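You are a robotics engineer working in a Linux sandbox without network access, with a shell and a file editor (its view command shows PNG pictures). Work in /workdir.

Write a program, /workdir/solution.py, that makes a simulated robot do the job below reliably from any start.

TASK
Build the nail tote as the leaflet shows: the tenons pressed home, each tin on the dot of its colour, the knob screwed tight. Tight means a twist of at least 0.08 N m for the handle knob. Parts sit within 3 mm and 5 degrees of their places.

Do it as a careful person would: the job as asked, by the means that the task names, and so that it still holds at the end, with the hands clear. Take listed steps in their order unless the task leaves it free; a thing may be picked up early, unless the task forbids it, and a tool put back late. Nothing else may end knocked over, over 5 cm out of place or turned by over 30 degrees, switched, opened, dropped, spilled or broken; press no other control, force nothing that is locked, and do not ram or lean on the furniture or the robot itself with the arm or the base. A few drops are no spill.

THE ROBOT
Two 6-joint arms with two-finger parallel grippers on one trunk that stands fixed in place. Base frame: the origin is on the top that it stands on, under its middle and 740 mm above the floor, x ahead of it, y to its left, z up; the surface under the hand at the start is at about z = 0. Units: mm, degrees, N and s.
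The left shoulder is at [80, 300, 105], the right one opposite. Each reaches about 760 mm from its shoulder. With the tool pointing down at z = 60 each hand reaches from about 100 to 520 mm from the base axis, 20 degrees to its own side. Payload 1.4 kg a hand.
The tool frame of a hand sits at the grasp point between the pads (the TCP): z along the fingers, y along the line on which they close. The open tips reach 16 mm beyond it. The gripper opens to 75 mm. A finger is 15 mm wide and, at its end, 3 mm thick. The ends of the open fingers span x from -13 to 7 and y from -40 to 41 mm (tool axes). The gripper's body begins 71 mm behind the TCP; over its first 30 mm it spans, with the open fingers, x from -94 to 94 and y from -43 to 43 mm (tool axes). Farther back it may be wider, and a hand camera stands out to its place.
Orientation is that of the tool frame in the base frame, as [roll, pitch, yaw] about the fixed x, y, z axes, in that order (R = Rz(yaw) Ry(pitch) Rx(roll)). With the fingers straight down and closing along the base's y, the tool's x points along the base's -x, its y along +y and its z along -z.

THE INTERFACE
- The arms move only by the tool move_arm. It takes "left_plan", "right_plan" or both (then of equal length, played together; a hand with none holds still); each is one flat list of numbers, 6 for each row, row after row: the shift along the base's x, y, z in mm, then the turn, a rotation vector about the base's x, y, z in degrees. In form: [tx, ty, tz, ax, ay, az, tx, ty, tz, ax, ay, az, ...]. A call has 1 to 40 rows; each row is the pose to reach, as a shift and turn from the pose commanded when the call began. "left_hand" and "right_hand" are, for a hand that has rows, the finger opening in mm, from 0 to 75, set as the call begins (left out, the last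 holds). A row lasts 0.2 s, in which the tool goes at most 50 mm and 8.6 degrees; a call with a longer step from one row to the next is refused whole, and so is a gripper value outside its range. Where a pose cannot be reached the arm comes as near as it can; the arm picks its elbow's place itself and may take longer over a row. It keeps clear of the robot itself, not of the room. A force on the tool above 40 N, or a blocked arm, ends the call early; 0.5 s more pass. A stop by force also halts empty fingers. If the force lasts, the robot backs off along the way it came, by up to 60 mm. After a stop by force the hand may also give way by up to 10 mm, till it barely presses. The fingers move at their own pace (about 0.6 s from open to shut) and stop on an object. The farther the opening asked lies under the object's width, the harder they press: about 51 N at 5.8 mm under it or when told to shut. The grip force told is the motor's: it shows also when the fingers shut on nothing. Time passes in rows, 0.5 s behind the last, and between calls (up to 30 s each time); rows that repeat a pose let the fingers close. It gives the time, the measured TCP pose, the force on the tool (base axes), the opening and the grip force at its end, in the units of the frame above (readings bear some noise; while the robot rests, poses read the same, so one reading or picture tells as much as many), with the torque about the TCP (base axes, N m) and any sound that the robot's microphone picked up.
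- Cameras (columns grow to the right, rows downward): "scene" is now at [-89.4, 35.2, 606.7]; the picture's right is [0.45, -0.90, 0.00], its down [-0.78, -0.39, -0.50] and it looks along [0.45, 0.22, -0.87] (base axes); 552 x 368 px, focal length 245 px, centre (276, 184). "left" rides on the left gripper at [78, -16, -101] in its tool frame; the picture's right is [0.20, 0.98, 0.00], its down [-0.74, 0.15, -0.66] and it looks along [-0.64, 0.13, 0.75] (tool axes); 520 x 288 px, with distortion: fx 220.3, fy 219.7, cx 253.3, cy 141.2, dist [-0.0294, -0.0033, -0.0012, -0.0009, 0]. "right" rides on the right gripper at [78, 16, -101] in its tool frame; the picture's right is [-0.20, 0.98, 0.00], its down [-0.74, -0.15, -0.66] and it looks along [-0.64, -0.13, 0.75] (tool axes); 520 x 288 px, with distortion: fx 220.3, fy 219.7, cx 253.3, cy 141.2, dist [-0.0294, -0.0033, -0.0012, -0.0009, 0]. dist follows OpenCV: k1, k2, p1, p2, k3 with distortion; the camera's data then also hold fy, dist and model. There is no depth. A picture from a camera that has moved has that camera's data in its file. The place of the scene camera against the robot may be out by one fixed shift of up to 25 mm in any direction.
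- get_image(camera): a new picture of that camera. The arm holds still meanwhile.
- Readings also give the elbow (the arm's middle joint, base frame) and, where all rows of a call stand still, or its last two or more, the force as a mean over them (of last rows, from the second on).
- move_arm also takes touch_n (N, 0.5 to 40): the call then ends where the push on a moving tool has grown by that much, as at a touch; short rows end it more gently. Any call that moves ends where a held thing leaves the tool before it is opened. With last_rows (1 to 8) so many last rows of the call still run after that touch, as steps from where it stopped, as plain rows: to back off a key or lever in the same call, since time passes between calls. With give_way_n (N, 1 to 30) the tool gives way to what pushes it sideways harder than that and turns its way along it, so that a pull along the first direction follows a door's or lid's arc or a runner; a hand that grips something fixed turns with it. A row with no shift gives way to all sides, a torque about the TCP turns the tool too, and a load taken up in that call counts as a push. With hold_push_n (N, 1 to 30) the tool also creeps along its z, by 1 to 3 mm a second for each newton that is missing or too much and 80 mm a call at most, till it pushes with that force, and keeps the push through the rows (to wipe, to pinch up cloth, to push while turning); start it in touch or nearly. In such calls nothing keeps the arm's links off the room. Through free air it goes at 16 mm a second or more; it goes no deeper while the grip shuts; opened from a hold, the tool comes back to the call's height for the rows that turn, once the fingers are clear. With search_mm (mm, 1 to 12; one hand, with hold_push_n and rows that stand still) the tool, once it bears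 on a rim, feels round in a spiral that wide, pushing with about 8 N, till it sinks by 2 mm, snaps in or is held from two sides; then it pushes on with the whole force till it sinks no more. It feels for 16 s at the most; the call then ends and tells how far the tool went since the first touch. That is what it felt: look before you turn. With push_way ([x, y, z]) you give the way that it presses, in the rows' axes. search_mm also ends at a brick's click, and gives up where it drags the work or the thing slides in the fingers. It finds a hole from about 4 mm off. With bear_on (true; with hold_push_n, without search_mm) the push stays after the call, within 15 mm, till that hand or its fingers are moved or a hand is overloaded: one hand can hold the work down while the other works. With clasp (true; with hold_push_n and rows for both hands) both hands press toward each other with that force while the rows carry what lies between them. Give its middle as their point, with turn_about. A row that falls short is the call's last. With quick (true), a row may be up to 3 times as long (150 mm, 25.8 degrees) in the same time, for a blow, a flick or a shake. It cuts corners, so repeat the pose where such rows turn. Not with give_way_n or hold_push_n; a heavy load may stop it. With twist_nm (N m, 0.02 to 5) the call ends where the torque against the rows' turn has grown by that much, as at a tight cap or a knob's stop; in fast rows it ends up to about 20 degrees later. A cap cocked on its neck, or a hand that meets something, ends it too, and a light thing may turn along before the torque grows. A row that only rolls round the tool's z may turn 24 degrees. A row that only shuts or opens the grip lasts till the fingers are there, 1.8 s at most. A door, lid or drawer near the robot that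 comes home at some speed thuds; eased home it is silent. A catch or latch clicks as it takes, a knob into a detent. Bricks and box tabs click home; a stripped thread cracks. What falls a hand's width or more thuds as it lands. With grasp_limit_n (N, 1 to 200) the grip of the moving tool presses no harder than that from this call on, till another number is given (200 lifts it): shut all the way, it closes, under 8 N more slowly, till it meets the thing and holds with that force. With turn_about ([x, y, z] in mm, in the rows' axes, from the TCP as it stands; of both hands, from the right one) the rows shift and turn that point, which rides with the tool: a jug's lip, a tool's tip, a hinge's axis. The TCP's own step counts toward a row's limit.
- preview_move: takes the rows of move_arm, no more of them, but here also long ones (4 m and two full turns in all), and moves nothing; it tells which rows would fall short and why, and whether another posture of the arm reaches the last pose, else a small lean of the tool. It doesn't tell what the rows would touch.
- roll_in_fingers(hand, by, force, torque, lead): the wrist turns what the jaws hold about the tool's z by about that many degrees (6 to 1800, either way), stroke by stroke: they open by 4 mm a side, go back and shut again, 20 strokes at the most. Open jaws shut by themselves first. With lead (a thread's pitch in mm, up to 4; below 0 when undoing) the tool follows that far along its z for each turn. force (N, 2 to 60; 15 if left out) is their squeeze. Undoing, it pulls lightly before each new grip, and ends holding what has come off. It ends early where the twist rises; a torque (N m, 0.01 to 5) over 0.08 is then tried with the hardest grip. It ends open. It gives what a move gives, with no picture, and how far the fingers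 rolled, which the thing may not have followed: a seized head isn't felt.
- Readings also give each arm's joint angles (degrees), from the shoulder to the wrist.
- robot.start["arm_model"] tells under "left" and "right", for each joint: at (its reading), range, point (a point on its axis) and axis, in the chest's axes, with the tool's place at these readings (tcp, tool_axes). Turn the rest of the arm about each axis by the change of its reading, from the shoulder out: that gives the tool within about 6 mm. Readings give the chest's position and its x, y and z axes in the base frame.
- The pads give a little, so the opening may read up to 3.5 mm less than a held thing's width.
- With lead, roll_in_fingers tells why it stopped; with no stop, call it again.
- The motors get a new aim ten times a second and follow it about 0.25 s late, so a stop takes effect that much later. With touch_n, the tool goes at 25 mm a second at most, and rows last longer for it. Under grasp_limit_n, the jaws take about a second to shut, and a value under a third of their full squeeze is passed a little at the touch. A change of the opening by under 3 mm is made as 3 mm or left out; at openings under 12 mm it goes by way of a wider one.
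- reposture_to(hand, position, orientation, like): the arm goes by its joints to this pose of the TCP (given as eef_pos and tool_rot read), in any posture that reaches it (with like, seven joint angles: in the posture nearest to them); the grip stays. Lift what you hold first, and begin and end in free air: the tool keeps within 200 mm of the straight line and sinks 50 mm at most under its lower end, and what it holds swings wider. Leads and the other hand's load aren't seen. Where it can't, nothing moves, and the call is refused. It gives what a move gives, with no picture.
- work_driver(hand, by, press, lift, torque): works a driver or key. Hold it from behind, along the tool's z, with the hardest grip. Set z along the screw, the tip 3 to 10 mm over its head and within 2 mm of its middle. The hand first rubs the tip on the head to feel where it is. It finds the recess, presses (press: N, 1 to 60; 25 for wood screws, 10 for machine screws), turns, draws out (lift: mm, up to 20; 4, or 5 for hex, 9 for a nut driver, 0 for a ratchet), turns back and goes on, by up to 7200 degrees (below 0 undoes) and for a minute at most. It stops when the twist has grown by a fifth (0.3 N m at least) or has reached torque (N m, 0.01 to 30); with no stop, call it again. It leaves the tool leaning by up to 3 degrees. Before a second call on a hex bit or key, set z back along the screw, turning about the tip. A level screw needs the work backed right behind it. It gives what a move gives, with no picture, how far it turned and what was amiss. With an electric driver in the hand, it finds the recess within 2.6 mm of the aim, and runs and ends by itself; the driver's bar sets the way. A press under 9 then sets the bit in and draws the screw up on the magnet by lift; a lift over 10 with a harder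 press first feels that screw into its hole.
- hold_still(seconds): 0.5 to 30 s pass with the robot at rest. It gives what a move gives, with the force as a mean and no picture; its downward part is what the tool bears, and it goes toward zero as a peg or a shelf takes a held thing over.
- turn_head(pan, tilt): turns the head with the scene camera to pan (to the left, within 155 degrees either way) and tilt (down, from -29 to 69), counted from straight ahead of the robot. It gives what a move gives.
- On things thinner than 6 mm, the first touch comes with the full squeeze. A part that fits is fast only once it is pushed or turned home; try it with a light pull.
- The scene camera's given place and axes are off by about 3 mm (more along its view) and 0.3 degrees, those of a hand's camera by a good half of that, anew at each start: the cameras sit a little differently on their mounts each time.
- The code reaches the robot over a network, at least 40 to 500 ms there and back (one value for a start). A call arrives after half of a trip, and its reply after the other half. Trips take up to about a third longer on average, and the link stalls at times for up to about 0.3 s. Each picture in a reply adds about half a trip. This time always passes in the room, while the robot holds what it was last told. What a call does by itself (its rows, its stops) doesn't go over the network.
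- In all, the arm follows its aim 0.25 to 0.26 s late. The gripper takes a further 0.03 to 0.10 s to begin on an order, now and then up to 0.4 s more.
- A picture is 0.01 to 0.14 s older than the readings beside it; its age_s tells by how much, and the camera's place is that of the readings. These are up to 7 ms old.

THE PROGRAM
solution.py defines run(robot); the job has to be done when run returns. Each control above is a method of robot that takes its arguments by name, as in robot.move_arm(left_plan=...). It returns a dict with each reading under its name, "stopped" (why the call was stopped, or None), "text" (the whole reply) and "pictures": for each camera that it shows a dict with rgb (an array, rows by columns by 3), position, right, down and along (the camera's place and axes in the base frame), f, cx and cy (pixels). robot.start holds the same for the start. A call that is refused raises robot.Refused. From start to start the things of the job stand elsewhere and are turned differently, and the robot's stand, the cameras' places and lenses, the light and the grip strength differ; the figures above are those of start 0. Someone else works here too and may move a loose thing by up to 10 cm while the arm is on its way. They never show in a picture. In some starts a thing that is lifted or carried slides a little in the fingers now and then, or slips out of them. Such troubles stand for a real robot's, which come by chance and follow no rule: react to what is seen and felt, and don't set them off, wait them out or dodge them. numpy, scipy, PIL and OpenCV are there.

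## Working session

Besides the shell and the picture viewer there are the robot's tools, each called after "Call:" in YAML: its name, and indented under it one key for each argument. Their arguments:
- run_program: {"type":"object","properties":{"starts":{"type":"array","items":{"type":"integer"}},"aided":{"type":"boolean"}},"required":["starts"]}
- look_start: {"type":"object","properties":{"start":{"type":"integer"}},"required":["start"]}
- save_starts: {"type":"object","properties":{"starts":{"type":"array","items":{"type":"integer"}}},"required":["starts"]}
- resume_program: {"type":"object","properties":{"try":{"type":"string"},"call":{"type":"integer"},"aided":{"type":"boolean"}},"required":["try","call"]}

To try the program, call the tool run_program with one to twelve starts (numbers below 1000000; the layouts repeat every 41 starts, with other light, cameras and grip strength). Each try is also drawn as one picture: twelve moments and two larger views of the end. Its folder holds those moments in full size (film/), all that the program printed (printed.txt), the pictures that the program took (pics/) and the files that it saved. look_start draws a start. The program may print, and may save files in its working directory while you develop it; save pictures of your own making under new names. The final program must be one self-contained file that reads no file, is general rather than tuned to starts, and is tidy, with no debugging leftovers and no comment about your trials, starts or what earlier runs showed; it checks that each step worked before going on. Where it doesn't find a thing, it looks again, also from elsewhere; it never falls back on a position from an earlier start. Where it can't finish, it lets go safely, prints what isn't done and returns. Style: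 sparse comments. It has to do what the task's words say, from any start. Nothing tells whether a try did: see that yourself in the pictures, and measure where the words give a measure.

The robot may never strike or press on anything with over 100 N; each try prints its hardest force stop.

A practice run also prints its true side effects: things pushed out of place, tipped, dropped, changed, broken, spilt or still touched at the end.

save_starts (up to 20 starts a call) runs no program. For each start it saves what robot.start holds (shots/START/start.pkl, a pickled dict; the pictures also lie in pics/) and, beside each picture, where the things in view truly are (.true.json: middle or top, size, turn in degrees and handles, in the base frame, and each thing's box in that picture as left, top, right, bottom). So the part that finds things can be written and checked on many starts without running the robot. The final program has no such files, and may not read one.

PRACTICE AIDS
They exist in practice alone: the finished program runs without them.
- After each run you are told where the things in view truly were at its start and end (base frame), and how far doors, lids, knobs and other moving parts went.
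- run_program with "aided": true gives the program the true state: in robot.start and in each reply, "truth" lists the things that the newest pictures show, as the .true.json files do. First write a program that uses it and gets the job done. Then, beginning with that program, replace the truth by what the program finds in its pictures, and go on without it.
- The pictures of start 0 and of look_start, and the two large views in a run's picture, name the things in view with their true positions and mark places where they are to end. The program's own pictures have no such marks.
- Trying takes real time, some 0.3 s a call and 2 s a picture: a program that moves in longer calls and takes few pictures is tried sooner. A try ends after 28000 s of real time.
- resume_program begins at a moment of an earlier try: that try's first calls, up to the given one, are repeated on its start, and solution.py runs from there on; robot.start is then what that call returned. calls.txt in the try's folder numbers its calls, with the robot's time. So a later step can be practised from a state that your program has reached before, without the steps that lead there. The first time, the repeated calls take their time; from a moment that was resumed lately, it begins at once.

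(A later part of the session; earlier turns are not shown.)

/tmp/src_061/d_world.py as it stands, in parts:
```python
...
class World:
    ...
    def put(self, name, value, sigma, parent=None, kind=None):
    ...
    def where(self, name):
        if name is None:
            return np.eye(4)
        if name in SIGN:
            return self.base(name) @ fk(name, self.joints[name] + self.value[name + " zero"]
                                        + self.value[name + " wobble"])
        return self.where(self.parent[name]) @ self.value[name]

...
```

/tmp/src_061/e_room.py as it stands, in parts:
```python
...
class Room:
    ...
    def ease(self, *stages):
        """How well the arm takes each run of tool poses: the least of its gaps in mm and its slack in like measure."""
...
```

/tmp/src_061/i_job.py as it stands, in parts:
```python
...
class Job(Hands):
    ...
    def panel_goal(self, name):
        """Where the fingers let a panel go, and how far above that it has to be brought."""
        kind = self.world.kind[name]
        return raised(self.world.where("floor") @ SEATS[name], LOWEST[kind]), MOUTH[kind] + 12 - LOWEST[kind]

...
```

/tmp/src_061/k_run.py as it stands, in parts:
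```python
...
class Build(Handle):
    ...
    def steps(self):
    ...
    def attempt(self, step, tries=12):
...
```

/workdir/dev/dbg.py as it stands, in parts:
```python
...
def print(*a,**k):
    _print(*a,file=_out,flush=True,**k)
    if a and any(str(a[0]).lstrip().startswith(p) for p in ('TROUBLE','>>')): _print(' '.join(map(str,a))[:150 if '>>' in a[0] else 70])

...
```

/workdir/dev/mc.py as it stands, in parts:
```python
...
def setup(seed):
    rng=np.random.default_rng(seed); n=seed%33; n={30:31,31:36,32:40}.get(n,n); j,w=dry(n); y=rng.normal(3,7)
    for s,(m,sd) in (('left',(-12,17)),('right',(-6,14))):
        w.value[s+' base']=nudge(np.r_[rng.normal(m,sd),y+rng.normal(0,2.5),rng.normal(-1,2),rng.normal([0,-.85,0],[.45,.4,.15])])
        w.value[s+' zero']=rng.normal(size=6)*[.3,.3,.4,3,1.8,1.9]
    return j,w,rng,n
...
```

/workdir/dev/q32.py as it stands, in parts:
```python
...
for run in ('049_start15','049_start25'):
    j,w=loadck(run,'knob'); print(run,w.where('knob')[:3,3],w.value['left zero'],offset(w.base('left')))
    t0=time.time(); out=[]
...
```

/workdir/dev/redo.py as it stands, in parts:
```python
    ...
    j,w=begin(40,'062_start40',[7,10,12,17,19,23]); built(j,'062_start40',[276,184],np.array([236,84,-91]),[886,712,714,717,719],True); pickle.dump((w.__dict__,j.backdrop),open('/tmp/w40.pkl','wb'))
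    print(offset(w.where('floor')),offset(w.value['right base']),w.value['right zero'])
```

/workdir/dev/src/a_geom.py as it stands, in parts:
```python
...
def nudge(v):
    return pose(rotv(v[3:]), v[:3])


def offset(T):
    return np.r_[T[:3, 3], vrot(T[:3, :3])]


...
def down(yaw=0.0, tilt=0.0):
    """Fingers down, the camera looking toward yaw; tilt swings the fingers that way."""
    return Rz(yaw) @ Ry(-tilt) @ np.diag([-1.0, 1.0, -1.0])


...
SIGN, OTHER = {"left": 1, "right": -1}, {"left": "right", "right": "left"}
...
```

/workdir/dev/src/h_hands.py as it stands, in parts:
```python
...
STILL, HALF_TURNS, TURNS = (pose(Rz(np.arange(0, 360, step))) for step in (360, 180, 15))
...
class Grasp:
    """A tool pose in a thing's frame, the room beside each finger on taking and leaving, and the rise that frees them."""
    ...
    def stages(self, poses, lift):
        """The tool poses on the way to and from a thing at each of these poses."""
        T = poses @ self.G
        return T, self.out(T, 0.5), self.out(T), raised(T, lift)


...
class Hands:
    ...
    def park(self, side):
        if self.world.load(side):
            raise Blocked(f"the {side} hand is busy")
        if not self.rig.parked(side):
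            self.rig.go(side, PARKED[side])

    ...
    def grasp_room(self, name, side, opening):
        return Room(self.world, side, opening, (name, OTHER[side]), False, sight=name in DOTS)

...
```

```bash
cd /workdir/dev; cat src/j_handle.py src/k_run.py
```

```text
# ---------------------------------------------------------------- the handle

ROD_TIP, STUD_TIP, ROD_HALFWAY, ROD_HOME = 103.0, 113.0, -84.0, 1.0
ROLL_FROM, ROLL_TO = -15, 105


class Handle(Job):
    knob_started, lean = False, np.eye(3)

    def rod_at(self, plan, tip, roll=0.0):
        """The tool pose that holds the rod level with the end of its shaft at this point of the tote."""
        return self.tool_for("rod", pose(Rx(roll), tip) @ shift(-ROD_TIP, 0, 0) @ plan.turn_to)

    def rod_tip(self):
        return apply(self.in_tote("rod"), [ROD_TIP, 0, 0])

    def feed_rod(self, plan, x, pace=8):
        self.rig.line(plan.side, self.rod_at(plan, [x, 0, ROD_Z]), pace)
        self.world.doubt("floor", [2, 0.7, 0, 0, 0, 0.3])
        self.world.unsettle("rod", 0.7)
        self.look_both(plan.side)
        return self.rod_tip()[0]

    def wriggle_rod(self, plan, face):
        """Leans the rod's end lightly on the rim of the hole, and circles and rolls it until it slips in."""
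        rig, side, aim = self.rig, plan.side, np.array([face + 4, 0, ROD_Z])
        tip, push = apply(self.world.value["rod"], [ROD_TIP, 0, 0]), 1.5 * self.world.where("floor")[:3, 0]
        rig.settle(side, self.rod_at(plan, aim - [7, 0, 0]), 0.8, tip, (1, 0.25, 1, 0.4, 0.4, 0.4), 3)
        log = [self.rod_tip() - [face, 0, ROD_Z]]  #D
        shares = (0.25, 0.5, 0.75, 1)
        rig.guide(side, [self.rod_at(plan, aim - [7 * (1 - t), 0, 0]) for t in shares], np.outer(shares, push), tip)
        for turns in np.arange(1, 31).reshape(3, 10) / 10:
            log.append(self.rod_tip() - [face, 0, ROD_Z])  #D
            if self.rod_tip()[0] > face + 5.5:
                break
            poses = [self.rod_at(plan, aim + Rx(360 * t)[1] * 1.7 * t, 9 * np.sin(2 * np.pi * t)) for t in turns]
            rig.guide(side, poses, [push] * 10, tip)
        print("  wriggle", *log, self.rod_tip() - [face, 0, ROD_Z])  #D

    def thread_rod(self, plan, face, stop):
        """Feeds the held rod through the hole that opens at x = face, until its middle is at stop."""
        side = plan.side
        self.feed_rod(plan, self.rod_tip()[0])
        self.feed_rod(plan, face - 20)
        self.watch(OTHER[side], apply(self.world.where("floor"), [[face - k, 0, ROD_Z] for k in (15, 30, 60)]),
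                   30 * SIGN[side], 40, 170, [self.rod_at(plan, [face + 16, 0, ROD_Z])])
        self.look_both(side)
        for attempt in range(9):
            for depth in (-14, -4)[attempt % 3 > 0:]:
                self.feed_rod(plan, face + depth)
            self.wriggle_rod(plan, face)
            if self.rod_tip()[0] > face + 3.5 and self.feed_rod(plan, face + 13, 4) > face + 8:
                break
        else:
            raise Trouble("the rod does not go through its hole")
        ends = [self.rod_at(plan, [x, 0, ROD_Z]) for x in np.linspace(face + 16, stop + ROD_TIP, 3)]
        self.watch(OTHER[side], apply(self.world.where("floor"), [[stop + STUD_TIP, 0, ROD_Z]]), 30 * SIGN[side], 40, 170, ends)
        for spare in (5, 7, 9):
            self.feed_rod(plan, stop + ROD_TIP, 10)
            print("  rod", offset(self.in_tote("rod")))  #D
            if self.in_tote("rod")[0, 3] > stop - spare:
                return
        raise Trouble("the rod sticks in its hole")

    def plan_rod(self, places, x, lift):
        goal = self.world.where("floor") @ shift(x, 0, ROD_Z)
        return self.plan("rod", rod_grasps(*places), LEANS, goal, LEANS, (lift, 0), ("left",))

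    def in_line(self, name):
        """Whether this is the rod or the knob, and at the handle's line."""
        x, y, z = self.rod_tip() if name == "rod" else self.in_tote(name)[:3, 3]
        return name in ("rod", "knob") and abs(x) < END_X + 45 and np.hypot(y, z - ROD_Z) < 15

    def start_rod(self):
        """Feeds the rod through the first end, as far as the hand can follow it."""

        def planner():
            return self.plan_rod([(-36, 180), (-25, 180)], ROD_HALFWAY, 40)

        if not self.in_line("rod"):
            self.make_handy("rod", planner, 1)
        plan = planner()
        if not self.in_line("rod"):
            self.pick("rod", plan, 40)
            self.go(plan.side, self.rod_at(plan, [-END_X - 36, 0, ROD_Z]))
        self.thread_rod(plan, -END_X - 6, ROD_HALFWAY)
        self.leave_rod()

    def leave_rod(self):
        x = self.in_tote("rod")[0, 3]
        if x < -15:
            self.world.put("rod", pose(Ry(2), [x, 0, ROD_Z]), [2, 1, 1, 0, 2.5, 2], "floor")
        else:
            self.world.put("rod", shift(ROD_HOME, 0, ROD_Z - 0.4), [1.5, 0.3, 0.2, 0, 0.1, 0.1], "floor")
        self.release("left")

    def fit_rod(self):
        if not self.in_line("rod") or self.world.load("left") and self.plans["left"].grasp.G[0, 3] < 0:
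            self.start_rod()
        plan = self.plan_rod([(30, 0), (30, 180), (15, 0)], ROD_HOME, 0)
        self.take("rod", plan)
        self.thread_rod(plan, END_X - 6, ROD_HOME + 2)
        self.leave_rod()

    def knob_face(self):
        """The middle of the knob's flat face, in the right tool's frame."""
        held = self.world.load("right") == "knob"
        return (self.world.value["knob"] if held else inv(self.plans["right"].grasp.G))[:3, 3]

    def knob_at(self, gap, roll):
        """The right tool's pose with the knob's flat face this far from the rod's shoulder."""
        middle = pose(self.lean @ Ry(-90) @ Rz(roll + 180), [self.rod_tip()[0] + gap, 0, ROD_Z - 0.3])
        return self.world.where("floor") @ middle @ shift(*-self.knob_face())

    def choose_lean(self):
        """Leans the tool off the rod's line, by as little as keeps the wrist clear of its limits all through a stroke."""
        room, options = Room(self.world, "right"), []
        for pitch, yaw in itertools.product(np.arange(-4, 4.1, 0.5), repeat=2):
            self.lean = Rz(yaw) @ Ry(pitch)
            poses = [self.knob_at(gap, roll) for gap in (35, 0) for roll in (ROLL_FROM, 45, ROLL_TO)]
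            slack = room.slack(room.joints(np.array(poses))).min()
            options.append((min(slack, 4) + 2 * min(slack, 2) - 0.8 * np.hypot(pitch, yaw), self.lean))
        self.lean = max(options, key=lambda option: option[0])[1]
        print("  lean", vrot(self.lean), round(max(o[0] for o in options), 1))  #D

    def knob_gap(self):
        return self.in_tote("knob")[0, 3] - self.rod_tip()[0]

    def plan_knob(self):
        here = self.world.where("knob")
        return self.plan("knob", round_grasps("knob", (0,)), TURNS, here, TURNS, (60, 60), ("right",))

    def hold_rod(self):
        """The left hand keeps the rod from turning."""
        world = self.world
        grasps = rod_grasps((-62, 0), (-48, 180))
        self.take("rod", self.plan("rod", grasps, LEANS[2:5], world.where("rod"), STILL, (0, 0), ("left",)))

    def fit_knob(self):
        if self.world.parent["knob"] != "floor":
            self.start_knob()
        self.tighten_knob()

    def start_knob(self):
        """Sets the knob on the stud and turns it until a light pull no longer parts the two."""
        world, rig = self.world, self.rig
        if not self.in_line("knob"):
            self.make_handy("knob", self.plan_knob)
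            self.pick("knob", self.plan_knob(), 60)
            self.look("right")
            self.choose_lean()
            self.go("right", self.knob_at(35, ROLL_TO))
            for roll in (ROLL_TO, 45, ROLL_FROM):
                rig.line("right", self.knob_at(35, roll), 35)
                self.look("right")
        self.choose_lean()
        rig.line("right", self.knob_at(20, ROLL_FROM), 10)
        if not world.load("left"):
            self.watch("left", apply(world.where("floor"), [[x, 0, ROD_Z] for x in (112, 124)]), -75, 40, 150)
            self.look_both("left")
        self.knob_started = True
        self.hold_rod()
        axis = world.where("floor")[:3, 0]
        rig.press("left", 3 * axis)
        self.look("left")
        hold = world.where("left")
        for attempt in range(6):
            self.turn_knob_on(min(1.5 * attempt, 5), -(4 + attempt % 2) * axis)
            seated, gap = world.where("right"), self.knob_gap()
            rig.line("left", shift(*-9 * axis) @ hold, 3)
            a = self.knob_gap()  #D
            rig.line("right", shift(*9 * axis) @ seated, 3)
            caught = self.knob_gap() < gap + 6
            print("  knob", round(gap, 1), round(a, 1), round(self.knob_gap(), 1), rig.miss("left", hold)[:3], rig.miss("right", seated)[:3])  #D
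            rig.line("right", seated if caught else self.knob_at(30, ROLL_FROM), 30)
            rig.line("left", hold, 3)
            if caught:
                return world.put("knob", pose(Ry(90), [END_X + 10, 0, ROD_Z]), [0.3, 0.3, 2, 0, 0, 0], "floor")
            rig.press("left", 3 * axis)
        raise Trouble("the knob does not catch its thread")

    def turn_knob_on(self, radius, push):
        """One stroke with the knob pushed onto the stud, circling by radius to find it."""
        rig = self.rig
        for gap in (20, 13):
            rig.line("right", self.knob_at(gap, ROLL_FROM), 6)
            self.look("right")
            face = self.knob_face()
            rig.settle("right", self.knob_at(gap, ROLL_FROM), 0.7, face, (1, 0.25, 1, 0.4, 0.05, 0.4), 4)
        rig.guide("right", [self.knob_at(gap, ROLL_FROM) for gap in (12, 11, 10, 9, 8)], np.outer((0, 0, 0.5, 1, 1), push), face)
        for t in np.linspace(0, 1, 31)[1:].reshape(3, 10):
            circling = circle(radius, n=10) * np.sin(np.pi * np.minimum(1.5 * t, 1))[:, None]
            rolls = ROLL_FROM + (ROLL_TO - ROLL_FROM) * t
            rig.guide("right", [self.knob_at(8, roll) @ shift(*xy, 0) for roll, xy in zip(rolls, circling)], [push] * 10, face)

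    def stroke(self, roll, opening, **options):
        rig, arm = self.rig, self.rig.arms["right"]
        start = heading((inv(self.knob_at(0, 0)) @ self.world.where("right"))[:, 0])
        path = [rig.reading_for("right", self.knob_at(0, start + (roll - start) * t)) for t in rig.easing(15)]
        return rig.send("right", [arm.aim] * 3 + arm.lead(path), opening, **options)

    def tighten_knob(self):
        """Screws the knob on, stroke by stroke, until it has held against the twist three times running."""
        world, rig, arm = self.world, self.rig, self.rig.arms["right"]
        axis, tight = world.where("floor")[:3, 0], 0
        self.hold_rod()
        if norm(rig.miss("right", self.knob_at(0, 0), self.knob_face())[:3]) > 20:
            self.choose_lean()
            self.go("right", self.knob_at(35, ROLL_FROM), opening=44)
            self.look("right")
            rig.line("right", self.knob_at(0, ROLL_FROM), 8)
        for k in range(40):
            self.stroke(ROLL_FROM, 44)
            if k % 3 == 0:
                world.unsettle("floor", 0.7)
                self.look_both("right")
            rig.settle("right", self.knob_at(0, ROLL_FROM), 1.5, self.knob_face(), (1, 0.5, 1, 0.4, 0.05, 0.4), 2)
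            stopped = self.stroke(ROLL_TO, 0, twist_nm=0.2)["stopped"]
            if arm.opening < 20:
                raise Dropped("knob")
            twist = (arm.torque - rig.arms["left"].torque) @ axis / 2
            print("  stroke", k, round(twist, 2), bool(stopped), arm.opening)  #D
            tight = tight + 1 if stopped or twist > 0.13 else 0
            if tight == 3:
                break
        else:
            raise Trouble("the knob does not get tight")
        self.leave_knob()
        self.leave_rod()

    def leave_knob(self):
        self.rig.relax("right")
        self.rig.grip("right", 44)
        self.rig.line("right", self.world.where("right") @ shift(0, 0, -40), 14)


# ---------------------------------------------------------------- the whole job

class Build(Handle):
    def get_bearings(self):
        """Finds everything, and from several views of it the errors of both arms."""
        world, rig, pictures = self.world, self.rig, self.rig.robot.start["pictures"]
        for side in SIGN:
            world.observe_fingers(rig.view(side, pictures[side], False))
        rig.anchor()
        self.spot(rig.view("scene", pictures["scene"]), ["floor", "racks", *ROUND])
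        self.find("floor", "racks", *ROUND)
        self.look_round()
        rig.take(rig.robot.turn_head(pan=10, tilt=60))
        self.look("scene", *ROUND)
        self.backdrop = self.view, {name: inv(world.eye(self.view)) @ world.where(name) for name in world.kind}

    def look_round(self, sides=tuple(SIGN)):
        """Shows each hand's camera the floor, until it has plainly matched in two views."""
        world = self.world
        for side in sides:
            matched = 0
            for view in VIEWS[side]:
                if matched < 2 and self.watch(side, [world.where("floor")[:3, 3]], *view):
                    picture, kept = self.rig.view(side), (dict(world.value), world.P)
                    if world.observe(picture, list(world.kind)).get("floor", 0) > 0.55:
                        Survey(world, picture)
                        matched += 1
                    else:
                        world.value, world.P = kept
            self.park(side)
            if not matched:
                raise Trouble(f"the {side} camera does not make out the floor")

    def mislay(self, name):
        """Takes note that a thing is not where it was thought to be."""
        world = self.world
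        if name not in self.missing:
            print(">> LOST", name, world.parent[name], "t", self.rig.reply["clock"], offset(world.where(name)))  #D
            seats = [world.where("floor") @ SEATS[name]] if name in SEATS else []
            racked = [world.where("racks") @ RACKED[name]] if name in RACKED else []
            self.missing[name] = world.where(name)[:3, 3], [world.where(name), *seats, *racked]
            world.put(name, NOWHERE, np.zeros(6))

    def free_hands(self):
        """Hands that carry nothing let go of what they grip and get out of the way."""
        world, rig = self.world, self.rig
        if self.knob_started and world.load("left") == "rod":
            self.leave_rod()
        for side in ("right", "left"):
            if not world.load(side):
                if side == "right" and self.knob_started and norm(rig.miss(side, self.knob_at(0, 0), self.knob_face())[:3]) < 25:
                    self.leave_knob()
                elif rig.busy(side):
                    self.release(side)
                self.park(side)

    def recover(self):
        """After a trouble: looks at what the hands hold and at all loose things, and finds what is missing."""
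        world = self.world
        self.free_hands()
        if "floor" not in self.missing:
            if self.look("scene").get("tote", 1) < 0.35 and not world.parent["floor"]:
                world.unsettle("floor", 12.0)
                self.look("scene")
            survey = Survey(world, self.view)
            for name in self.loose():
                if name in ROUND and world.upright(name) and not survey.hidden(name) and not survey.shows(name):
                    self.mislay(name)
        for name, (near, seeds) in list(self.missing.items()):
            rounds = [(near, ANGLES[:3]), (near, ANGLES[3:])] + [(np.array(place), ANGLES[:2]) for place in SWEEP]
            if not any(self.hunt(name, place, seeds, angles) for place, angles in rounds):
                raise RuntimeError(f"the {name} is nowhere to be seen")
            del self.missing[name]
            report(self, name)  #D
        if self.place is not None and not self.knob_started and not (world.load("left") and self.in_line(world.load("left"))):
            self.fetch_tote()

    def steps(self):
        yield "finding the parts", self.get_bearings
        yield "floor", self.set_floor
        for name in SEATS:
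            yield name, functools.partial(self.fit_panel, name)
        for name in DOTS:
            yield name + " tin", functools.partial(self.set_tin, name)
        yield "tins on their dots", self.check_tins
        yield "rod", self.fit_rod
        yield "knob", self.fit_knob

    def attempt(self, step, tries=12):
        self.world.daring = 0
        for tried in range(tries):
            try:
                if tried and self.backdrop:
                    self.recover()
                return step()
            except (Trouble, self.rig.robot.Refused) as trouble:
                print("  TROUBLE", str(trouble)[:70], NPIC[0], [(t.name, t.lineno) for t in traceback.extract_tb(trouble.__traceback__)][1:5])  #D
                if isinstance(trouble, Lost):
                    self.mislay(trouble.name)
                if type(trouble) is Blocked:
                    self.world.daring = min(self.world.daring + 1, 3)
                if tried == tries - 1:
                    raise

    def withdraw(self):
        """Lets go safely: what a hand holds is stood on the table or lowered onto what is under it."""
        world, rig = self.world, self.rig
        for side in ("right", "left"):
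            name = world.load(side)
                if name and name != "floor" and not self.in_line(name):
                    self.move_aside(name, world.where("floor"))
                if world.load(side) and not self.in_line(name):
                    height = apply(world.where(name), SHAPES[world.kind[name]].bulk)[:, 2].min()
                    rig.line(side, raised(world.where(side), -height), 5, touch_n=6)
                if world.load(side):
                    world.put(name, world.where(name), np.ones(6))
                    self.release(side)
            self.free_hands()


ANGLES = ((0, 10), (45, 30), (-45, 30), (0, 45), (70, 15), (-70, 15))
SWEEP = ((250, -380, 0), (250, 380, 0), (110, 0, 0), (450, -130, 0), (450, 170, 0), (20, -450, 0), (20, 450, 0))
VIEWS = {"left": ((-40, 10, 230), (0, 30, 200), (-20, 20, 280), (-60, 30, 200), (10, 10, 240)),
         "right": ((75, 35, 260), (45, 20, 220), (60, 25, 300), (30, 35, 220), (80, 20, 230))}


def run(robot):
    job = Build(robot)
    steps = list(job.steps())
    try:
        while steps:
            job.attempt(steps[0][1])
            steps.pop(0)
    except Exception as trouble:
        print(f"Stopped: {trouble}. Not done:", ", ".join(label for label, _ in steps))
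    job.withdraw()
```

```bash
cd /workdir/dev; cat mc.py; cat q84.py; cat /tmp/q84_36.txt; cat q86.py | head -40
```

```text
from dry import *
def setup(seed):
    rng=np.random.default_rng(seed); n=seed%33; n={30:31,31:36,32:40}.get(n,n); j,w=dry(n); y=rng.normal(3,7)
    for s,(m,sd) in (('left',(-12,17)),('right',(-6,14))):
        w.value[s+' base']=nudge(np.r_[rng.normal(m,sd),y+rng.normal(0,2.5),rng.normal(-1,2),rng.normal([0,-.85,0],[.45,.4,.15])])
        w.value[s+' zero']=rng.normal(size=6)*[.3,.3,.4,3,1.8,1.9]
    return j,w,rng,n
if __name__=='__main__':
  for seed in eval(sys.argv[1]):
    j,w,rng,n=setup(seed); LOG.clear(); t0=time.time(); j.backdrop=True; res='ok'
    Build.hunt=lambda s,name,near,seeds,a: (s.world.put(name,seeds[0],[1]*6),True)[1]
    try:
        j.park('left'); j.park('right')
        for tag,step in list(j.steps())[1:]:
            if tag in ('end 1','long','white tin','rod','knob'): w.value['floor']=w.value['floor']@nudge(rng.normal(size=6)*[3.5,3.5,0,0,0,.9])
            LOG.append('== '+tag); j.attempt(step)
        j.park('left'); j.park('right')
    except Exception as e: res='FAIL %s %r %s'%(tag,e,[(t.name,t.lineno) for t in traceback.extract_tb(e.__traceback__)][-5:])
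    T=[l[10:40]+l[l.find('['):][-90:] for l in LOG if 'TROUBLE' in l]
    print(seed,n,res,'t=%.0f'%j.rig.reply['clock'],offset(w.where('floor'))[[0,1,5]].round(),[l[7:] for l in LOG if 'lean' in l][:1],len(T),*T[:1],flush=True)
from redo import *
def load(n):
    r=R(); r.start=pickle.load(open(f'../shots/{n}/start.pkl','rb')); j=Build(r); d,j.backdrop=pickle.load(open(f'/tmp/w{n}.pkl','rb')); j.world.__dict__.update(d); return j,j.world
def trial(n,name,near,seeds,ks,show=None):
    j,w=load(n); run=f'062_start{n}'; w.put(name,NOWHERE,np.zeros(6)); S=Search(w,name); ims=[]
    seeds=seeds(w)
    for i,k in enumerate(ks):
        t0=time.time(); w.put(name,NOWHERE,np.zeros(6)); v=view(j,run,k,50 if k==822 else 75); w.observe(v,[m for m in w.kind if m!=name and (w.parent[m] or m=='floor')])
        S.add(v,j.backdrop if name in RACKED and v.camera=='scene' else None)
        if i==0 or score<.12: S.strew(near)
        T,score=S.at_rest(np.array(seeds)); seeds=seeds+[T]; w.lay(name,T,3); ims.append(overlay(w,v,[name],1,False)[:288,:520]); share=w.observe(v,[name]).get(name,0)
        F=T@pose(Rz(180)); 
        print(k,'%.2f share %.2f'%(score,share),apply(T,S.shape.corners.mean(0)).round(),T[:3,0].round(2) if name=='rod' else T[:3,2].round(2),S.score(np.array([T,F]),1.0,200).round(3),'%.0fs'%(time.time()-t0),flush=True)
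    if show: save(ims,3,show)
if __name__=='__main__':
  if sys.argv[1]=='31':
    j,w=load(31); T=w.where('racks')@RACKED['rod']; print(offset(T))
    trial(31,'rod',T[:3,3]+[0,0,20],lambda w:[raised(T,30),T],[696,698,701,705,708,712,716],'/tmp/a.png')
  if sys.argv[1]=='36':
    j,w=load(36); T=w.where('knob'); print(offset(T))
    trial(36,'knob',T[:3,3],lambda w:[T],[826,828,831,834])
    trial(36,'knob',T[:3,3],lambda w:[T],[822,826,828,831,834],'/tmp/b.png')
[447.61 -16.64   0.03   0.01  -0.    -0.  ]
826 0.48 share 0.00 [375.  47.  11.] [-0.33 -0.12  0.94] [0.53 0.53] 7s
from lib import *
out=[]
for d in sorted(glob.glob('../runs/05[5-9]_*')+glob.glob('../runs/06[01]_*')):
    f=sorted(glob.glob(d+'/s[0-9]*.pkl'))
    if len(f)<60: continue
    s=pickle.load(open(f[-1],'rb'))[0]['value']; out.append({k:s[k] for k in s if k.endswith(('base','zero'))})
pickle.dump(out,open('cal.pkl','wb')); print(len(out))
for k in out[0]:
    A=np.array([offset(o[k]) if 'base' in k else o[k] for o in out]); print(k,A.mean(0).round(1),A.std(0).round(1),A.min(0).round(1),A.max(0).round(1))
print(np.corrcoef([offset(o['left base'])[0] for o in out],[offset(o['right base'])[0] for o in out])[0,1],np.corrcoef([offset(o['left base'])[1] for o in out],[offset(o['right base'])[1] for o in out])[0,1])
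```

```bash
cd /workdir/dev; cat src/e_room.py; sed -n 150,339p src/g_find.py
```

```text
# ---------------------------------------------------------------- keeping clear

PARKED = {side: pose(down(55 * s, 25), [218, 530 * s, 235]) for side, s in SIGN.items()}
# Balls (x, z, radius) that fill the upper arm, the forearm and the wrist, from the far joint of each.
LIMBS = ([(0, 0, 48), (0, -60, 40)],
         [(0, 0, 46), (-8, -40, 46), (-20, -85, 40), (-30, -130, 40), (-40, -175, 42), (-45, -215, 46)],
         [(-4, -45, 44), (0, -5, 34), (-40, -2, 34), (-70, -3, 36)])
SHOULDER = Lathe([(0, 0), (38, 0), (38, 55), (58, 75), (58, 150), (0, 150)])


def hand_balls(side, opening):
    """Balls (x, y, z, radius) that fill a hand, in its tool frame."""
    balls = []
    for z in (14.5, 9, 2, -6, -15, -26, -39, -53):
        r = np.interp(-z, [-16, 4, 16, 38, 60], [3, 6, 9, 18, 26]) / 2
        back = np.interp(-z, [-14, 20, 62], [-9, -37, -90])
        for x in np.linspace(back + r, 6.5 - r, 4):
            balls += [[x, s * (opening / 2 + r), z, r] for s in (-1, 1)]
    wide = max(43, opening / 2 + 14) - 8
    balls += [[x, y * wide, z, 8] for x in np.linspace(-86, 0, 5) for y in (-1, -0.5, 0, 0.5, 1) for z in (-71, -93)]
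    balls += [[-44, 0, z, 31] for z in (-115, -145)]
    lens = np.array([80, -16 * SIGN[side], -104])
    balls += [[*((1 - t) * np.array([-15, 0, -116]) + t * lens - [0, 0, 6 * t]), 7] for t in np.linspace(0, 0.85, 7)]
    return np.array(balls + [[*lens, 20]], float)


class Room:
    """The free space around one arm and what it holds, with everything else as it stands now.

    Things named in without are left out; the other arm, if named there, counts as parked. It also stands at
    the tool poses in later. With sight, the line from the camera to the fingertips has to stay free as well.
    """

    FAR, CRUISE, BERTH = 40.0, 72.0, 22.0

    def __init__(self, world, side, opening=None, without=(), loaded=True, later=(), sight=False, berth=BERTH):
        self.side, self.base, self.shunned, self.daring = side, world.base(side), world.shunned[side], world.daring
        self.hand = hand_balls(side, world.opening[side] if opening is None else opening)
        if sight:
            lens = world.mount[side][:3, 3]
            self.hand = np.r_[self.hand, [[*(lens + t * ([0, 0, 14] - lens)), 3] for t in np.linspace(0.2, 0.8, 9)]]
        load = world.load(side)
        if load and loaded:
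            bulk = SHAPES[world.kind[load]].bulk
            self.hand = np.r_[self.hand, np.c_[apply(world.value[load], bulk), np.zeros(len(bulk))]]
        self.solids = []
        other = OTHER[side]
        for name, solid, T in world.solids() + [("shoulder", SHOULDER, world.base(other) @ shift(*arm_base(other)[:2], 0))]:
            if name != load and name not in without:
                corners = apply(T, solid.corners)
                self.solids.append((solid, inv(T), corners.min(0) - self.FAR, corners.max(0) + self.FAR))
        stands = [PARKED[other] if other in without else world.where(other), *later]
        self.robot = np.vstack([world.body[side], *(self.arm_balls(world, other, T) + [0, 0, 0, berth] for T in stands)])
        self.own, self.zero = np.arange(len(self.robot)) < len(world.body[side]), world.value[side + " zero"]

    @classmethod
    def arm_balls(cls, world, side, T=None):
        hand = hand_balls(side, world.opening[side])
        q = ik(side, inv(world.base(side)) @ (world.where(side) if T is None else T))
        return np.column_stack(cls.balls(side, world.base(side), np.r_[hand[hand[:, 3] > 10], hand[::3]], q))

    @staticmethod
    def balls(side, base, hand, q):
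        T, (shoulder, elbow, wrist, knuckle) = links(side, q)
        across = unit(np.cross(elbow - shoulder, wrist - elbow))
        limbs = []
        for (a, b), balls in zip(((shoulder, elbow), (elbow, wrist), (wrist, knuckle)), LIMBS):
            along = unit(b - a)
            limbs += [b + x * np.cross(across, along) + z * along for x, z, _ in balls]
        points = np.concatenate([hand[:, :3] @ back_turn(T[..., :3, :3]) + T[..., None, :3, 3],
                                 np.stack(limbs, -2)], -2)
        return apply(base, points), np.r_[hand[:, 3], [r for balls in LIMBS for _, _, r in balls]]

    def gaps(self, q, fine=False):
        """For each set of true joint angles: the least gap to any thing, to the robot's body, its other arm and the table.

        With fine, gaps at the fingertips count for more, as these can be placed exactly.
        """
        points, radii = self.balls(self.side, self.base, self.hand, q)
        P, r = points.reshape(-1, 3), np.broadcast_to(radii, points.shape[:-1]).ravel()
        gap = np.full(len(P), self.FAR)
        x, y, z = np.ascontiguousarray(P.T)
        for solid, back, low, high in self.solids:
            i = np.flatnonzero(z - r < high[2])
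            i = i[(x[i] + r[i] > low[0]) & (x[i] - r[i] < high[0])]
            i = i[(y[i] + r[i] > low[1]) & (y[i] - r[i] < high[1])]
            if len(i):
                gap[i] = np.minimum(gap[i], solid.distance(apply(back, P[i])) - r[i])
        gain = np.ones(len(radii))
        if fine:
            gain[:len(self.hand)] = np.interp(self.hand[:, 2], [-55, -10, 10], [1, 3, 4])
        gap, height = gap.reshape(points.shape[:-1]) * gain, (points[..., 2] - radii) * gain
        return np.array([gap.min(-1), *self.apart(q - self.zero), height.min(-1)])

    def apart(self, q):
        """The least gaps to the robot's body and to its other arm, at these joint readings."""
        points, radii = self.balls(self.side, np.eye(4), self.hand, q)
        few = np.flatnonzero((np.arange(len(radii)) % 3 == 0) | (radii > 10))
        A, B = points[..., few, :], self.robot[:, :3]
        apart = np.sqrt(np.maximum((A * A).sum(-1)[..., None] + (B * B).sum(1) - 2 * A @ B.T, 0))
        apart = (apart - radii[few, None]).min(-2) - self.robot[:, 3]
        body = np.minimum(apart[..., self.own].min(-1), (mount_gaps(points) - radii).min(-1))
        return np.array([body, apart[..., ~self.own].min(-1)])

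    def spare(self, P):
        """How far these points are from all things."""
        gaps = [solid.distance(apply(back, P)) for solid, back, _, _ in self.solids] + [mount_gaps(P)]
        return np.min(gaps + [norm(P - ball[:3]) - ball[3] for ball in self.robot], 0)

    def joints(self, T):
        return ik(self.side, inv(self.base) @ T)

    def slack(self, Q):
        """Degrees left to the joint limits and to postures that the robot has refused."""
        Q = Q - self.zero
        return np.min([slack(Q)] + [abs(Q - q).max(-1) - 5 for q in self.shunned], 0)

    def ease(self, *stages):
        """How well the arm takes each run of tool poses: the least of its gaps in mm and its slack in like measure."""
        Q = self.joints(np.array(stages))
        ease = np.array(np.minimum(3 * self.slack(Q).min(0) - 3, self.FAR))
        for q in Q:
            fair = ease > -self.daring
            if fair.any():
                thing, body, arm, table = self.gaps(q[fair], True)
                ease[fair] = np.min([ease[fair], thing, 2.7 + 0.45 * body, arm, 2 * table], 0)
        return ease + self.daring

    def route(self, start, goal, margin=22.0):
        """A smooth path between two postures, bent away from whatever is near, and the gap it has to spare."""
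        t = np.linspace(0, 1, 26)[:, None]
        t = t * t * (3 - 2 * t) * 0.4 + t * 0.6
        bends = np.c_[3 * t * (1 - t) ** 2, 3 * t * t * (1 - t)]
        straight, ends = start + (goal - start) * t, self.gaps(np.array([start, goal]))[:, None, None]
        room = min(3.0, self.slack(start), self.slack(goal))
        growth, wanted = np.array([[0.2, 0.2, 0.2, 0.4], [margin, margin, margin, self.CRUISE]])[..., None, None]

        def judge(pulls):
            Q = straight + bends @ pulls
            tools, gaps = fk(self.side, Q)[..., :3, 3], self.gaps(Q)
            away = np.stack([norm(tools - tools[:, :1]), norm(tools - tools[:, -1:])], -1)
            short = np.minimum((ends + growth[..., None] * away).min(-1), wanted) - gaps
            short = (np.maximum(short, 0).T * [1, 0.7, 0.7, 0.5]).sum(-1).T + 5 * np.maximum(room - self.slack(Q), 0)
            spare = gaps - np.minimum((ends + 0.05 * away).min(-1) - 5, [[[5]], [[0]], [[-5]], [[5]]])
            length = norm(np.diff(tools, axis=1)).sum(1) + 2 * norm(np.diff(Q, axis=1)).sum(1)
            return length + 12 * short.sum(1) + 60 * short.max(1), short.max(1), spare.min((0, 2))

        random = np.random.default_rng(int(abs(start).sum() * 1000))
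        best = np.zeros((2, 6))
        cost, short, spare = (v[0] for v in judge(best[None]))
        for k in range(60):
            if short < 1 + k / 6 and spare > 0:
                break
            size = np.array([22, 25, 22, 28, 18, 25]) * random.choice([0.15, 0.4, 1.0], (20, 1, 1))
            pulls = best * (k > 2) + size * (random.normal(size=(20, 2, 6)) + random.normal(size=(20, 1, 6)))
            results = judge(pulls)
            i = results[0].argmin()
            if results[0][i] < cost:
                best, (cost, short, spare) = pulls[i], (v[i] for v in results)
        return straight + bends @ best, spare


        return pose(R, np.c_[xy, heights] - R @ shape.core.mean(0))

    def oddness(self, shape, poses):
        """For each pose: how deep it sinks into other things, and how far its middle lies beside its supports."""
        core, rim = (P @ back_turn(poses[:, :3, :3]) + poses[:, None, :3, 3] for P in (shape.core, shape.bulk))
        sunk = np.maximum(-shape.distance(shape.core) - self.firm[self.cell(core)] - 2.5, 0)
        reach = (rim - core.mean(1, keepdims=True))[..., :2] @ circle(1, n=8).T
        reach -= 8 * np.maximum(self.any[self.cell(rim)] - 3, 0)[..., None]
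        return np.sqrt(np.square(sunk).mean(1)), np.maximum(-reach.max(1).min(1) - 3, 0)


class Search:
    """Tries many poses of one thing against some pictures, by its edges and its paint."""

    def __init__(self, world, name):
        self.world, self.name, self.kind, self.views = world, name, world.kind[name], []
        self.shape = shape = SHAPES[self.kind]
        self.random, self.normals = np.random.default_rng(int(world.P.trace() * 1000)), np.r_[shape.n1, shape.n2]
        self.label = (self.kind == "tin") & (abs(shape.skin[:, 2] - 22.25) < 12.25) & (norm(shape.skin[:, :2]) > 19)
        self.usual = [np.sum(weights) / 100 for weights in self.weights(300 * unit(self.random.normal(size=(100, 3))))]

    def add(self, view, backdrop=None):
        """Keeps a picture without what other things explain, and how like the paint and the label each pixel is."""
        known = [name for name in self.world.kind if name != self.name]
        view.colours = (view.rgb + np.float32(8)) / Survey(self.world, view).bare
        colours = shade(view.colours)

        def like(paint):
            tints = shade(np.array([np.multiply(paint, light) + gloss for light in LIGHTS for gloss in (0, 0.13)]))
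            return np.exp(-np.square(colours[:, :, None] - tints).sum(-1).min(-1) / 0.05)

        paints = np.dstack([like(paint_of(self.name)), like(LABEL)])
        back, coloured, edged = inv(self.world.eye(view)), copy.deepcopy(view), copy.deepcopy(view)
        alike = [name for name in known if norm(shade(paint_of(name)) - shade(paint_of(self.name))) < 0.2 and name != "floor"]
        for name, solid, T in self.world.solids() + OWN_FEET:
            if name in ("board", "robot", "other kit", *alike):
                coloured.mask(apply(back @ T, solid.corners))
        solids = [(name, solid, back @ T) for name, solid, T in self.world.solids() if name != self.name]
        for _, solid, T in [entry for entry in solids if entry[0] in (*known, "rails", "plate")]:
            for uv in view.pixel(Outline(view, solid, T, [entry[1:] for entry in solids]).points):
                cv2.circle(edged.free, np.round(uv).astype(int).tolist(), 2, 0, -1)
        edged.slopes = {}
        paints = (paints / (paints + like((1, 1, 1))[..., None] + 0.1) - 0.3) * coloured.free[..., None]
        if backdrop:
            paints += 0.8 * self.change(view, *backdrop)[..., None]
        self.views.append((edged, back, paints.astype(np.float32)))

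    def change(self, view, old, places):
        """Above 0 where a picture differs from an earlier one for no known reason, below 0 where it is the same."""
        step = cv2.GaussianBlur(np.log((view.rgb + 8.0) / (old.rgb + 8.0)), (0, 0), 0.8)
        step = np.minimum(norm(step - np.median(step, (0, 1))) / 0.25, 1) - 0.5
        own, others, back = copy.deepcopy(view), copy.deepcopy(view), inv(self.world.eye(view))
        own.mask(apply(places[self.name], self.shape.points))
        for name, before in places.items():
            ends = [apply(T, SHAPES[self.world.kind[name]].points) for T in (before, back @ self.world.where(name))]
            if name != self.name and norm(ends[1] - ends[0]).max() > 10:
                for P in ends:
                    others.mask(P)
        return np.minimum(step, others.free) * own.free * old.free

    def weights(self, eyes):
        """How much each edge point and each point of the skin shows to these eyes."""
        facing = (eyes @ self.normals.T - (self.shape.skin * self.normals).sum(1)) / norm(eyes)[:, None]
        front1, front2 = np.split(facing > 0, 2, 1)
        return (front1 != front2) + 0.4 * (front1 & front2 & (self.shape.kind > 0)), facing * (facing > 0.15)

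    def score(self, poses, blur, count):
        shape, total, seen = self.shape, 0.075, 0.5
        for view, back, paints in self.views:
            T = back @ poses
            middles = view.pixel(T[:, :3, :3] @ shape.corners.mean(0) + T[:, :3, 3])
            seen += np.maximum(((middles > 0) & (middles < [view.width, view.height])).all(1), 0.3)

            def pixels(P):
                return view.pixel(np.einsum("nab,nb->na", T[k, :3, :3], P) + T[k, :3, 3])

            for weights, usual, edges in zip(self.weights(inv(T)[:, :3, 3]), self.usual, (True, False)):
                share = min(count / usual / (1 if edges else 4), 1)
                k, i = np.nonzero((weights > 0) & (np.arange(weights.shape[1]) * 0.618034 % 1 < share))
                if edges:
                    uv = pixels(shape.points[i])
                    along = pixels(shape.points[i] + shape.way[i]) - uv
                    value = view.edginess(uv, unit(along)[:, ::-1] * [-1, 1], blur) * (1 + blur / 2) - 0.1
                    value *= np.minimum(norm(along) * T[k, 2, 3].clip(30, 900) / view.focal[0], 1.3)
                else:
                    value = view.sample(paints, pixels(shape.skin[i]))[np.arange(len(i)), self.label[i] * 1]
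                total += np.bincount(k, weights[k, i] * value, len(T)) / share / usual
        return total / seen

    def best(self, poses, jitter, cost, sizes):
        """Improves the most promising of these poses by ever smaller random steps."""
        for size in sizes:
            scores = np.concatenate([self.score(chunk, 1.0 + round(2 * size), 120 - 70 * size) - cost(chunk)
                                     for chunk in np.array_split(poses, len(poses) // 1000 + 1)])
            best, kept = (poses[scores.argmax()], scores.max()), []
            corners = poses[:, :3] @ np.c_[self.shape.corners[[0, -1]], [1, 1]].T
            for _ in range(int(6 + 120 * size * size)):
                kept.append(scores.argmax())
                scores[abs(corners - corners[kept[-1]]).max((1, 2)) < 16 * size] = -9
            poses = np.r_[poses[kept], jitter(np.repeat(poses[kept], int(2000 + 5000 * size) // len(kept), 0), size)]
        return best

    def turns(self, sigma, n):
        a, b, c = self.random.normal(size=(3, n)) * np.array(sigma)[:, None]
        return Rz(c) @ Ry(b) @ Rx(a)

    def strew(self, near, n=50000):
        """Lets the thing fall in many ways, round a place and wherever its paint shows, and tip toward a rest."""
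        random, shape, rests = self.random, self.shape, np.array(RESTS[self.kind])
        self.ground = Ground([entry for entry in self.world.solids() + OWN_FEET if entry[0] != self.name])
        R = rests[random.integers(len(rests), size=n), :3, :3]
        R = Rz(random.uniform(0, 360, n)) @ np.where(random.random((n, 1, 1)) < 0.2, self.turns([60, 15, 0], n) @ R, R)
        xy = near[:2] + random.normal(size=(n, 2)) * random.choice([50, 110], (n, 1))
        (view, back, paints), grid = self.views[-1], Survey.GRID[::2, ::2]
        P = apply(back, np.dstack([grid, np.full(grid.shape[:2], 15)]))
        signs = cv2.GaussianBlur(view.sample(paints, view.pixel(P))[..., 0] * (P[..., 2] > 30), (0, 0), 1.5)
        signs = np.maximum(signs.ravel(), 1e-3, dtype=float) ** 3
        xy[::3] = random.choice(grid.reshape(-1, 2), len(xy[::3]), p=signs / signs.sum()) + random.normal(size=xy[::3].shape) * 8
        poses = self.ground.lower(shape, R, xy)
        for size in (14, 14, 10, 10, 7, 7, 4, 4):
            tipped = self.ground.lower(shape, self.turns([size, size, 0], n) @ poses[:, :3, :3], xy)
            lower = (tipped - poses)[:, 2] @ [*shape.core.mean(0), 1] < 0
            poses[lower] = tipped[lower]
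        self.near, self.strewn = near, poses

    def at_rest(self, seeds, misses=()):
        """The best pose for a thing that has fallen. Seeds are likely poses, the last known one first.

        Misses are places at which a hand has reached for it in vain.
        """
        random, shape, middle = self.random, self.shape, self.shape.core.mean(0)

        def jitter(poses, size):
            n = len(poses)
            tilts = random.random((n, 1, 1)) < 0.5
            R = np.where(tilts, self.turns([10 * size] * 3, n), self.turns([0, 0, 10 * size], n)) @ poses[:, :3, :3]
            P = poses[:, :3] @ [*middle, 1] + random.normal(size=(n, 3)) * 8 * size
            return np.where(random.random((n, 1, 1)) < 0.5, self.ground.lower(shape, R, P[:, :2]), pose(R, P - R @ middle))

        def slopes(poses):
            return np.degrees(np.arcsin(np.minimum(abs((poses @ shape.frame)[:, 2, 2]), 1)))

        def doubt(poses):
            return 0.2 * np.maximum(sum(norm(poses[..., :3, :] @ [*middle, 1] - P) < 18 for P in misses) - 1, 0)

        def cost(poses):
            sunk, unsteady = self.ground.oddness(shape, poses)
            far = norm(poses[:, :2] @ [*middle, 1] - self.near[:2]) / 220
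            slant = abs(slopes(poses)[:, None] - slopes(np.array(RESTS[self.kind]))).min(1)
            swung = (self.kind == "rod") * (1 - poses[:, :, 0] @ seeds[0][:, 0])
            return np.tanh([sunk / 2, unsteady / 25, far * far, slant / 4]).T @ [0.25, 0.15, 0.2, 0.04] + 0.06 * swung + doubt(poses)

        poses = np.r_[self.strewn, seeds, jitter(np.repeat(seeds, 300, 0), 0.7)]
        T, score = self.best(poses, jitter, cost, (1, 0.8, 0.6, 0.4, 0.3, 0.2, 0.15, 0.1))
        score += doubt(T)
        if self.name == "white":
            T = max((T, T @ RESTS["tin"][2]), key=lambda T: self.lettering(T) + 0.04 * T[2, 2])
        if self.name == "floor":
            T = max(T @ HALF_TURNS, key=self.dots)
        return T, score

    def dots(self, T):
        """How many of the floor's dots show their own colours."""
        return sum(Survey.likeness(view.sample(view.colours, view.pixel(apply(back @ T, [[*at, 0]]))).clip(0.01), name)[0]
                   for view, back, _ in self.views for name, at in DOTS.items())

    def lettering(self, T):
        """How much dark print shows where a tin has its line of text; only that tells the white one's ends apart."""
        ring, found = np.array([[*at, z] for at in circle(TIN_RADIUS, n=60) for z in (20.5, 22, 23.5)]), [0.0]
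        for view, back, _ in self.views:
            grey = view.rgb.mean(2).astype(np.float32) + 8
            dark = cv2.morphologyEx(grey, cv2.MORPH_BLACKHAT, np.ones((5, 5))) / grey
            facing = (unit(inv(back @ T)[:3, 3] - ring) * ring)[:, :2].sum(1) > 0.55 * TIN_RADIUS
            found += list(view.sample(dark * view.free, view.pixel(apply(back @ T, ring[facing]))))
        return np.mean(found)

    def in_hand(self):
        """The best pose for a thing that may have slid and turned between the pads."""
        tool, T = self.world.where(self.world.parent[self.name]), self.world.where(self.name)

        def jitter(poses, size):
            slide = self.random.normal(size=(len(poses), 3)) * [3, 0, 3] * size
            return tool @ pose(self.turns([0, 5 * size, 0], len(poses)), slide) @ inv(tool) @ poses

        def cost(poses):
            return 0.03 * np.tanh(norm(poses - T).sum(1) / 10)

        return self.best(np.r_[[T], jitter(np.repeat([T], 4000, 0), 3)], jitter, cost, (0.7, 0.4, 0.2, 0.1))[0]
```

```bash
cd /workdir/dev; cat > q87.py <<'E'
from mc import *
seed=26
j,w,rng,n=setup(seed); j.backdrop=True
Build.hunt=lambda s,name,near,seeds,a: (s.world.put(name,seeds[0],[1]*6),True)[1]
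j.park('left'); j.park('right')
for tag,step in list(j.steps())[1:]:
    if tag in ('end 1','long','white tin','rod','knob'): w.value['floor']=w.value['floor']@nudge(rng.normal(size=6)*[3.5,3.5,0,0,0,.9])
    if tag=='side 2': break
    j.attempt(step)
print(offset(w.where('side 2')),offset(w.where('floor')),offset(w.value['left base']),offset(w.value['right base']),w.value['left zero'],w.value['right zero'])
w.daring=0
goal,lift=j.panel_goal('side 2')
for side in SIGN:
  for x in (-70,-55,-40,-25,-12,0,8,25,55,70):
    row=[]
    for tilt in (0,15,30,40,50,-7,-16):
        g=Grasp(down(0,tilt),[x,0,39],8,(6.5,6.5),27)
        r=j.grasp_room('side 2',side,21)
        a=r.ease(*g.stages(w.where('side 2')@HALF_TURNS,30)); b=r.ease(*g.stages(goal@HALF_TURNS,lift))
        row.append('%4.0f/%4.0f'%(max(a.max(),-99),max(b.max(),-99)))
    print(side[0],'%4d'%x,*row)
E
OMP_NUM_THREADS=1 timeout 300 python3 q87.py; cat /tmp/q84_36.txt
```

```text
[515. 140.   4.   0.   0. -90.] [242.74  70.05  14.     0.     0.   -86.65] [-63.32  -7.59   2.13   0.6   -1.02  -0.01] [ -0.76 -13.19  -1.15  -0.19  -1.49  -0.31] [-0.09  0.41  0.35  0.18  1.27  2.58] [ 0.04 -0.31  0.17 -2.4   1.45  1.68]
l  -70  -31/  12  -28/  -7  -28/ -10  -31/ -14  -37/ -17  -24/  19  -16/ -10
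l  -55  -31/   4  -27/   2  -25/  -8  -27/  -9  -31/ -13  -25/  -4  -17/ -17
l  -40  -32/ -22  -25/ -20  -22/ -21  -23/ -21  -26/ -18  -26/ -23  -18/ -22
l  -25  -31/ -18  -24/ -14  -19/ -11  -18/  -8  -20/ -14  -27/ -22  -20/ -21
l  -12  -31/   8  -22/  25  -17/  17  -16/   1  -16/  -1  -27/  -3  -21/ -13
l    0  -30/  -4  -21/  17  -16/  25  -16/   8  -16/  -3  -28/ -12  -23/  -8
l    8  -30/ -11  -20/   2  -16/  11  -16/   8  -16/  -4  -29/  -8  -23/ -17
l   25  -29/ -23  -18/ -19  -16/ -20  -16/ -22  -16/ -18  -29/ -21  -25/  -4
l   55  -28/ -11  -16/  -8  -16/  -5  -16/   8  -16/  -5  -31/ -12  -28/ -17
l   70  -27/ -14  -16/  -9  -16/  -6  -16/  -3  -16/   7  -32/  -2  -29/ -20
r  -70  -32/  12  -15/  -7  -15/ -10  -15/ -14   -8/ -17  -43/   3  -49/ -28
r  -55  -31/   4  -15/   2  -15/  -9  -15/  -9   -2/ -13  -43/  -3  -46/ -37
r  -40  -30/ -22  -15/ -20  -15/ -21  -15/ -21  -15/ -18  -42/ -10  -42/ -49
r  -25  -29/ -18  -15/ -14  -15/ -11  -15/  -8  -15/ -14  -41/ -19  -39/ -66
r  -12  -29/   4  -15/  25  -15/  17  -15/   1  -15/  -1  -38/ -29  -36/ -95
r    0  -28/  -3  -15/  17  -15/  25  -15/  12  -15/  -2  -36/ -42  -34/ -94
r    8  -27/  -8  -15/   2  -15/  11  -15/  10  -15/   2  -34/ -55  -32/ -93
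r   25  -27/ -25  -15/ -19  -15/ -20  -15/ -22  -15/ -18  -30/ -74  -28/ -91
r   55  -25/ -56  -15/  -8  -15/  -5  -15/   8  -15/  -5  -24/ -70  -20/ -88
r   70  -24/ -54  -15/  -9  -15/  -6  -15/  -3  -15/   7  -25/ -68  -16/ -83
[447.61 -16.64   0.03   0.01  -0.    -0.  ]
826 0.48 share 0.00 [375.  47.  11.] [-0.33 -0.12  0.94] [0.53 0.53] 7s
828 0.32 share 0.58 [375.  47.  10.] [0. 0. 1.] [0.33 0.34] 8s
831 0.44 share 0.49 [374.  47.  10.] [0. 0. 1.] [0.45 0.46] 11s
```

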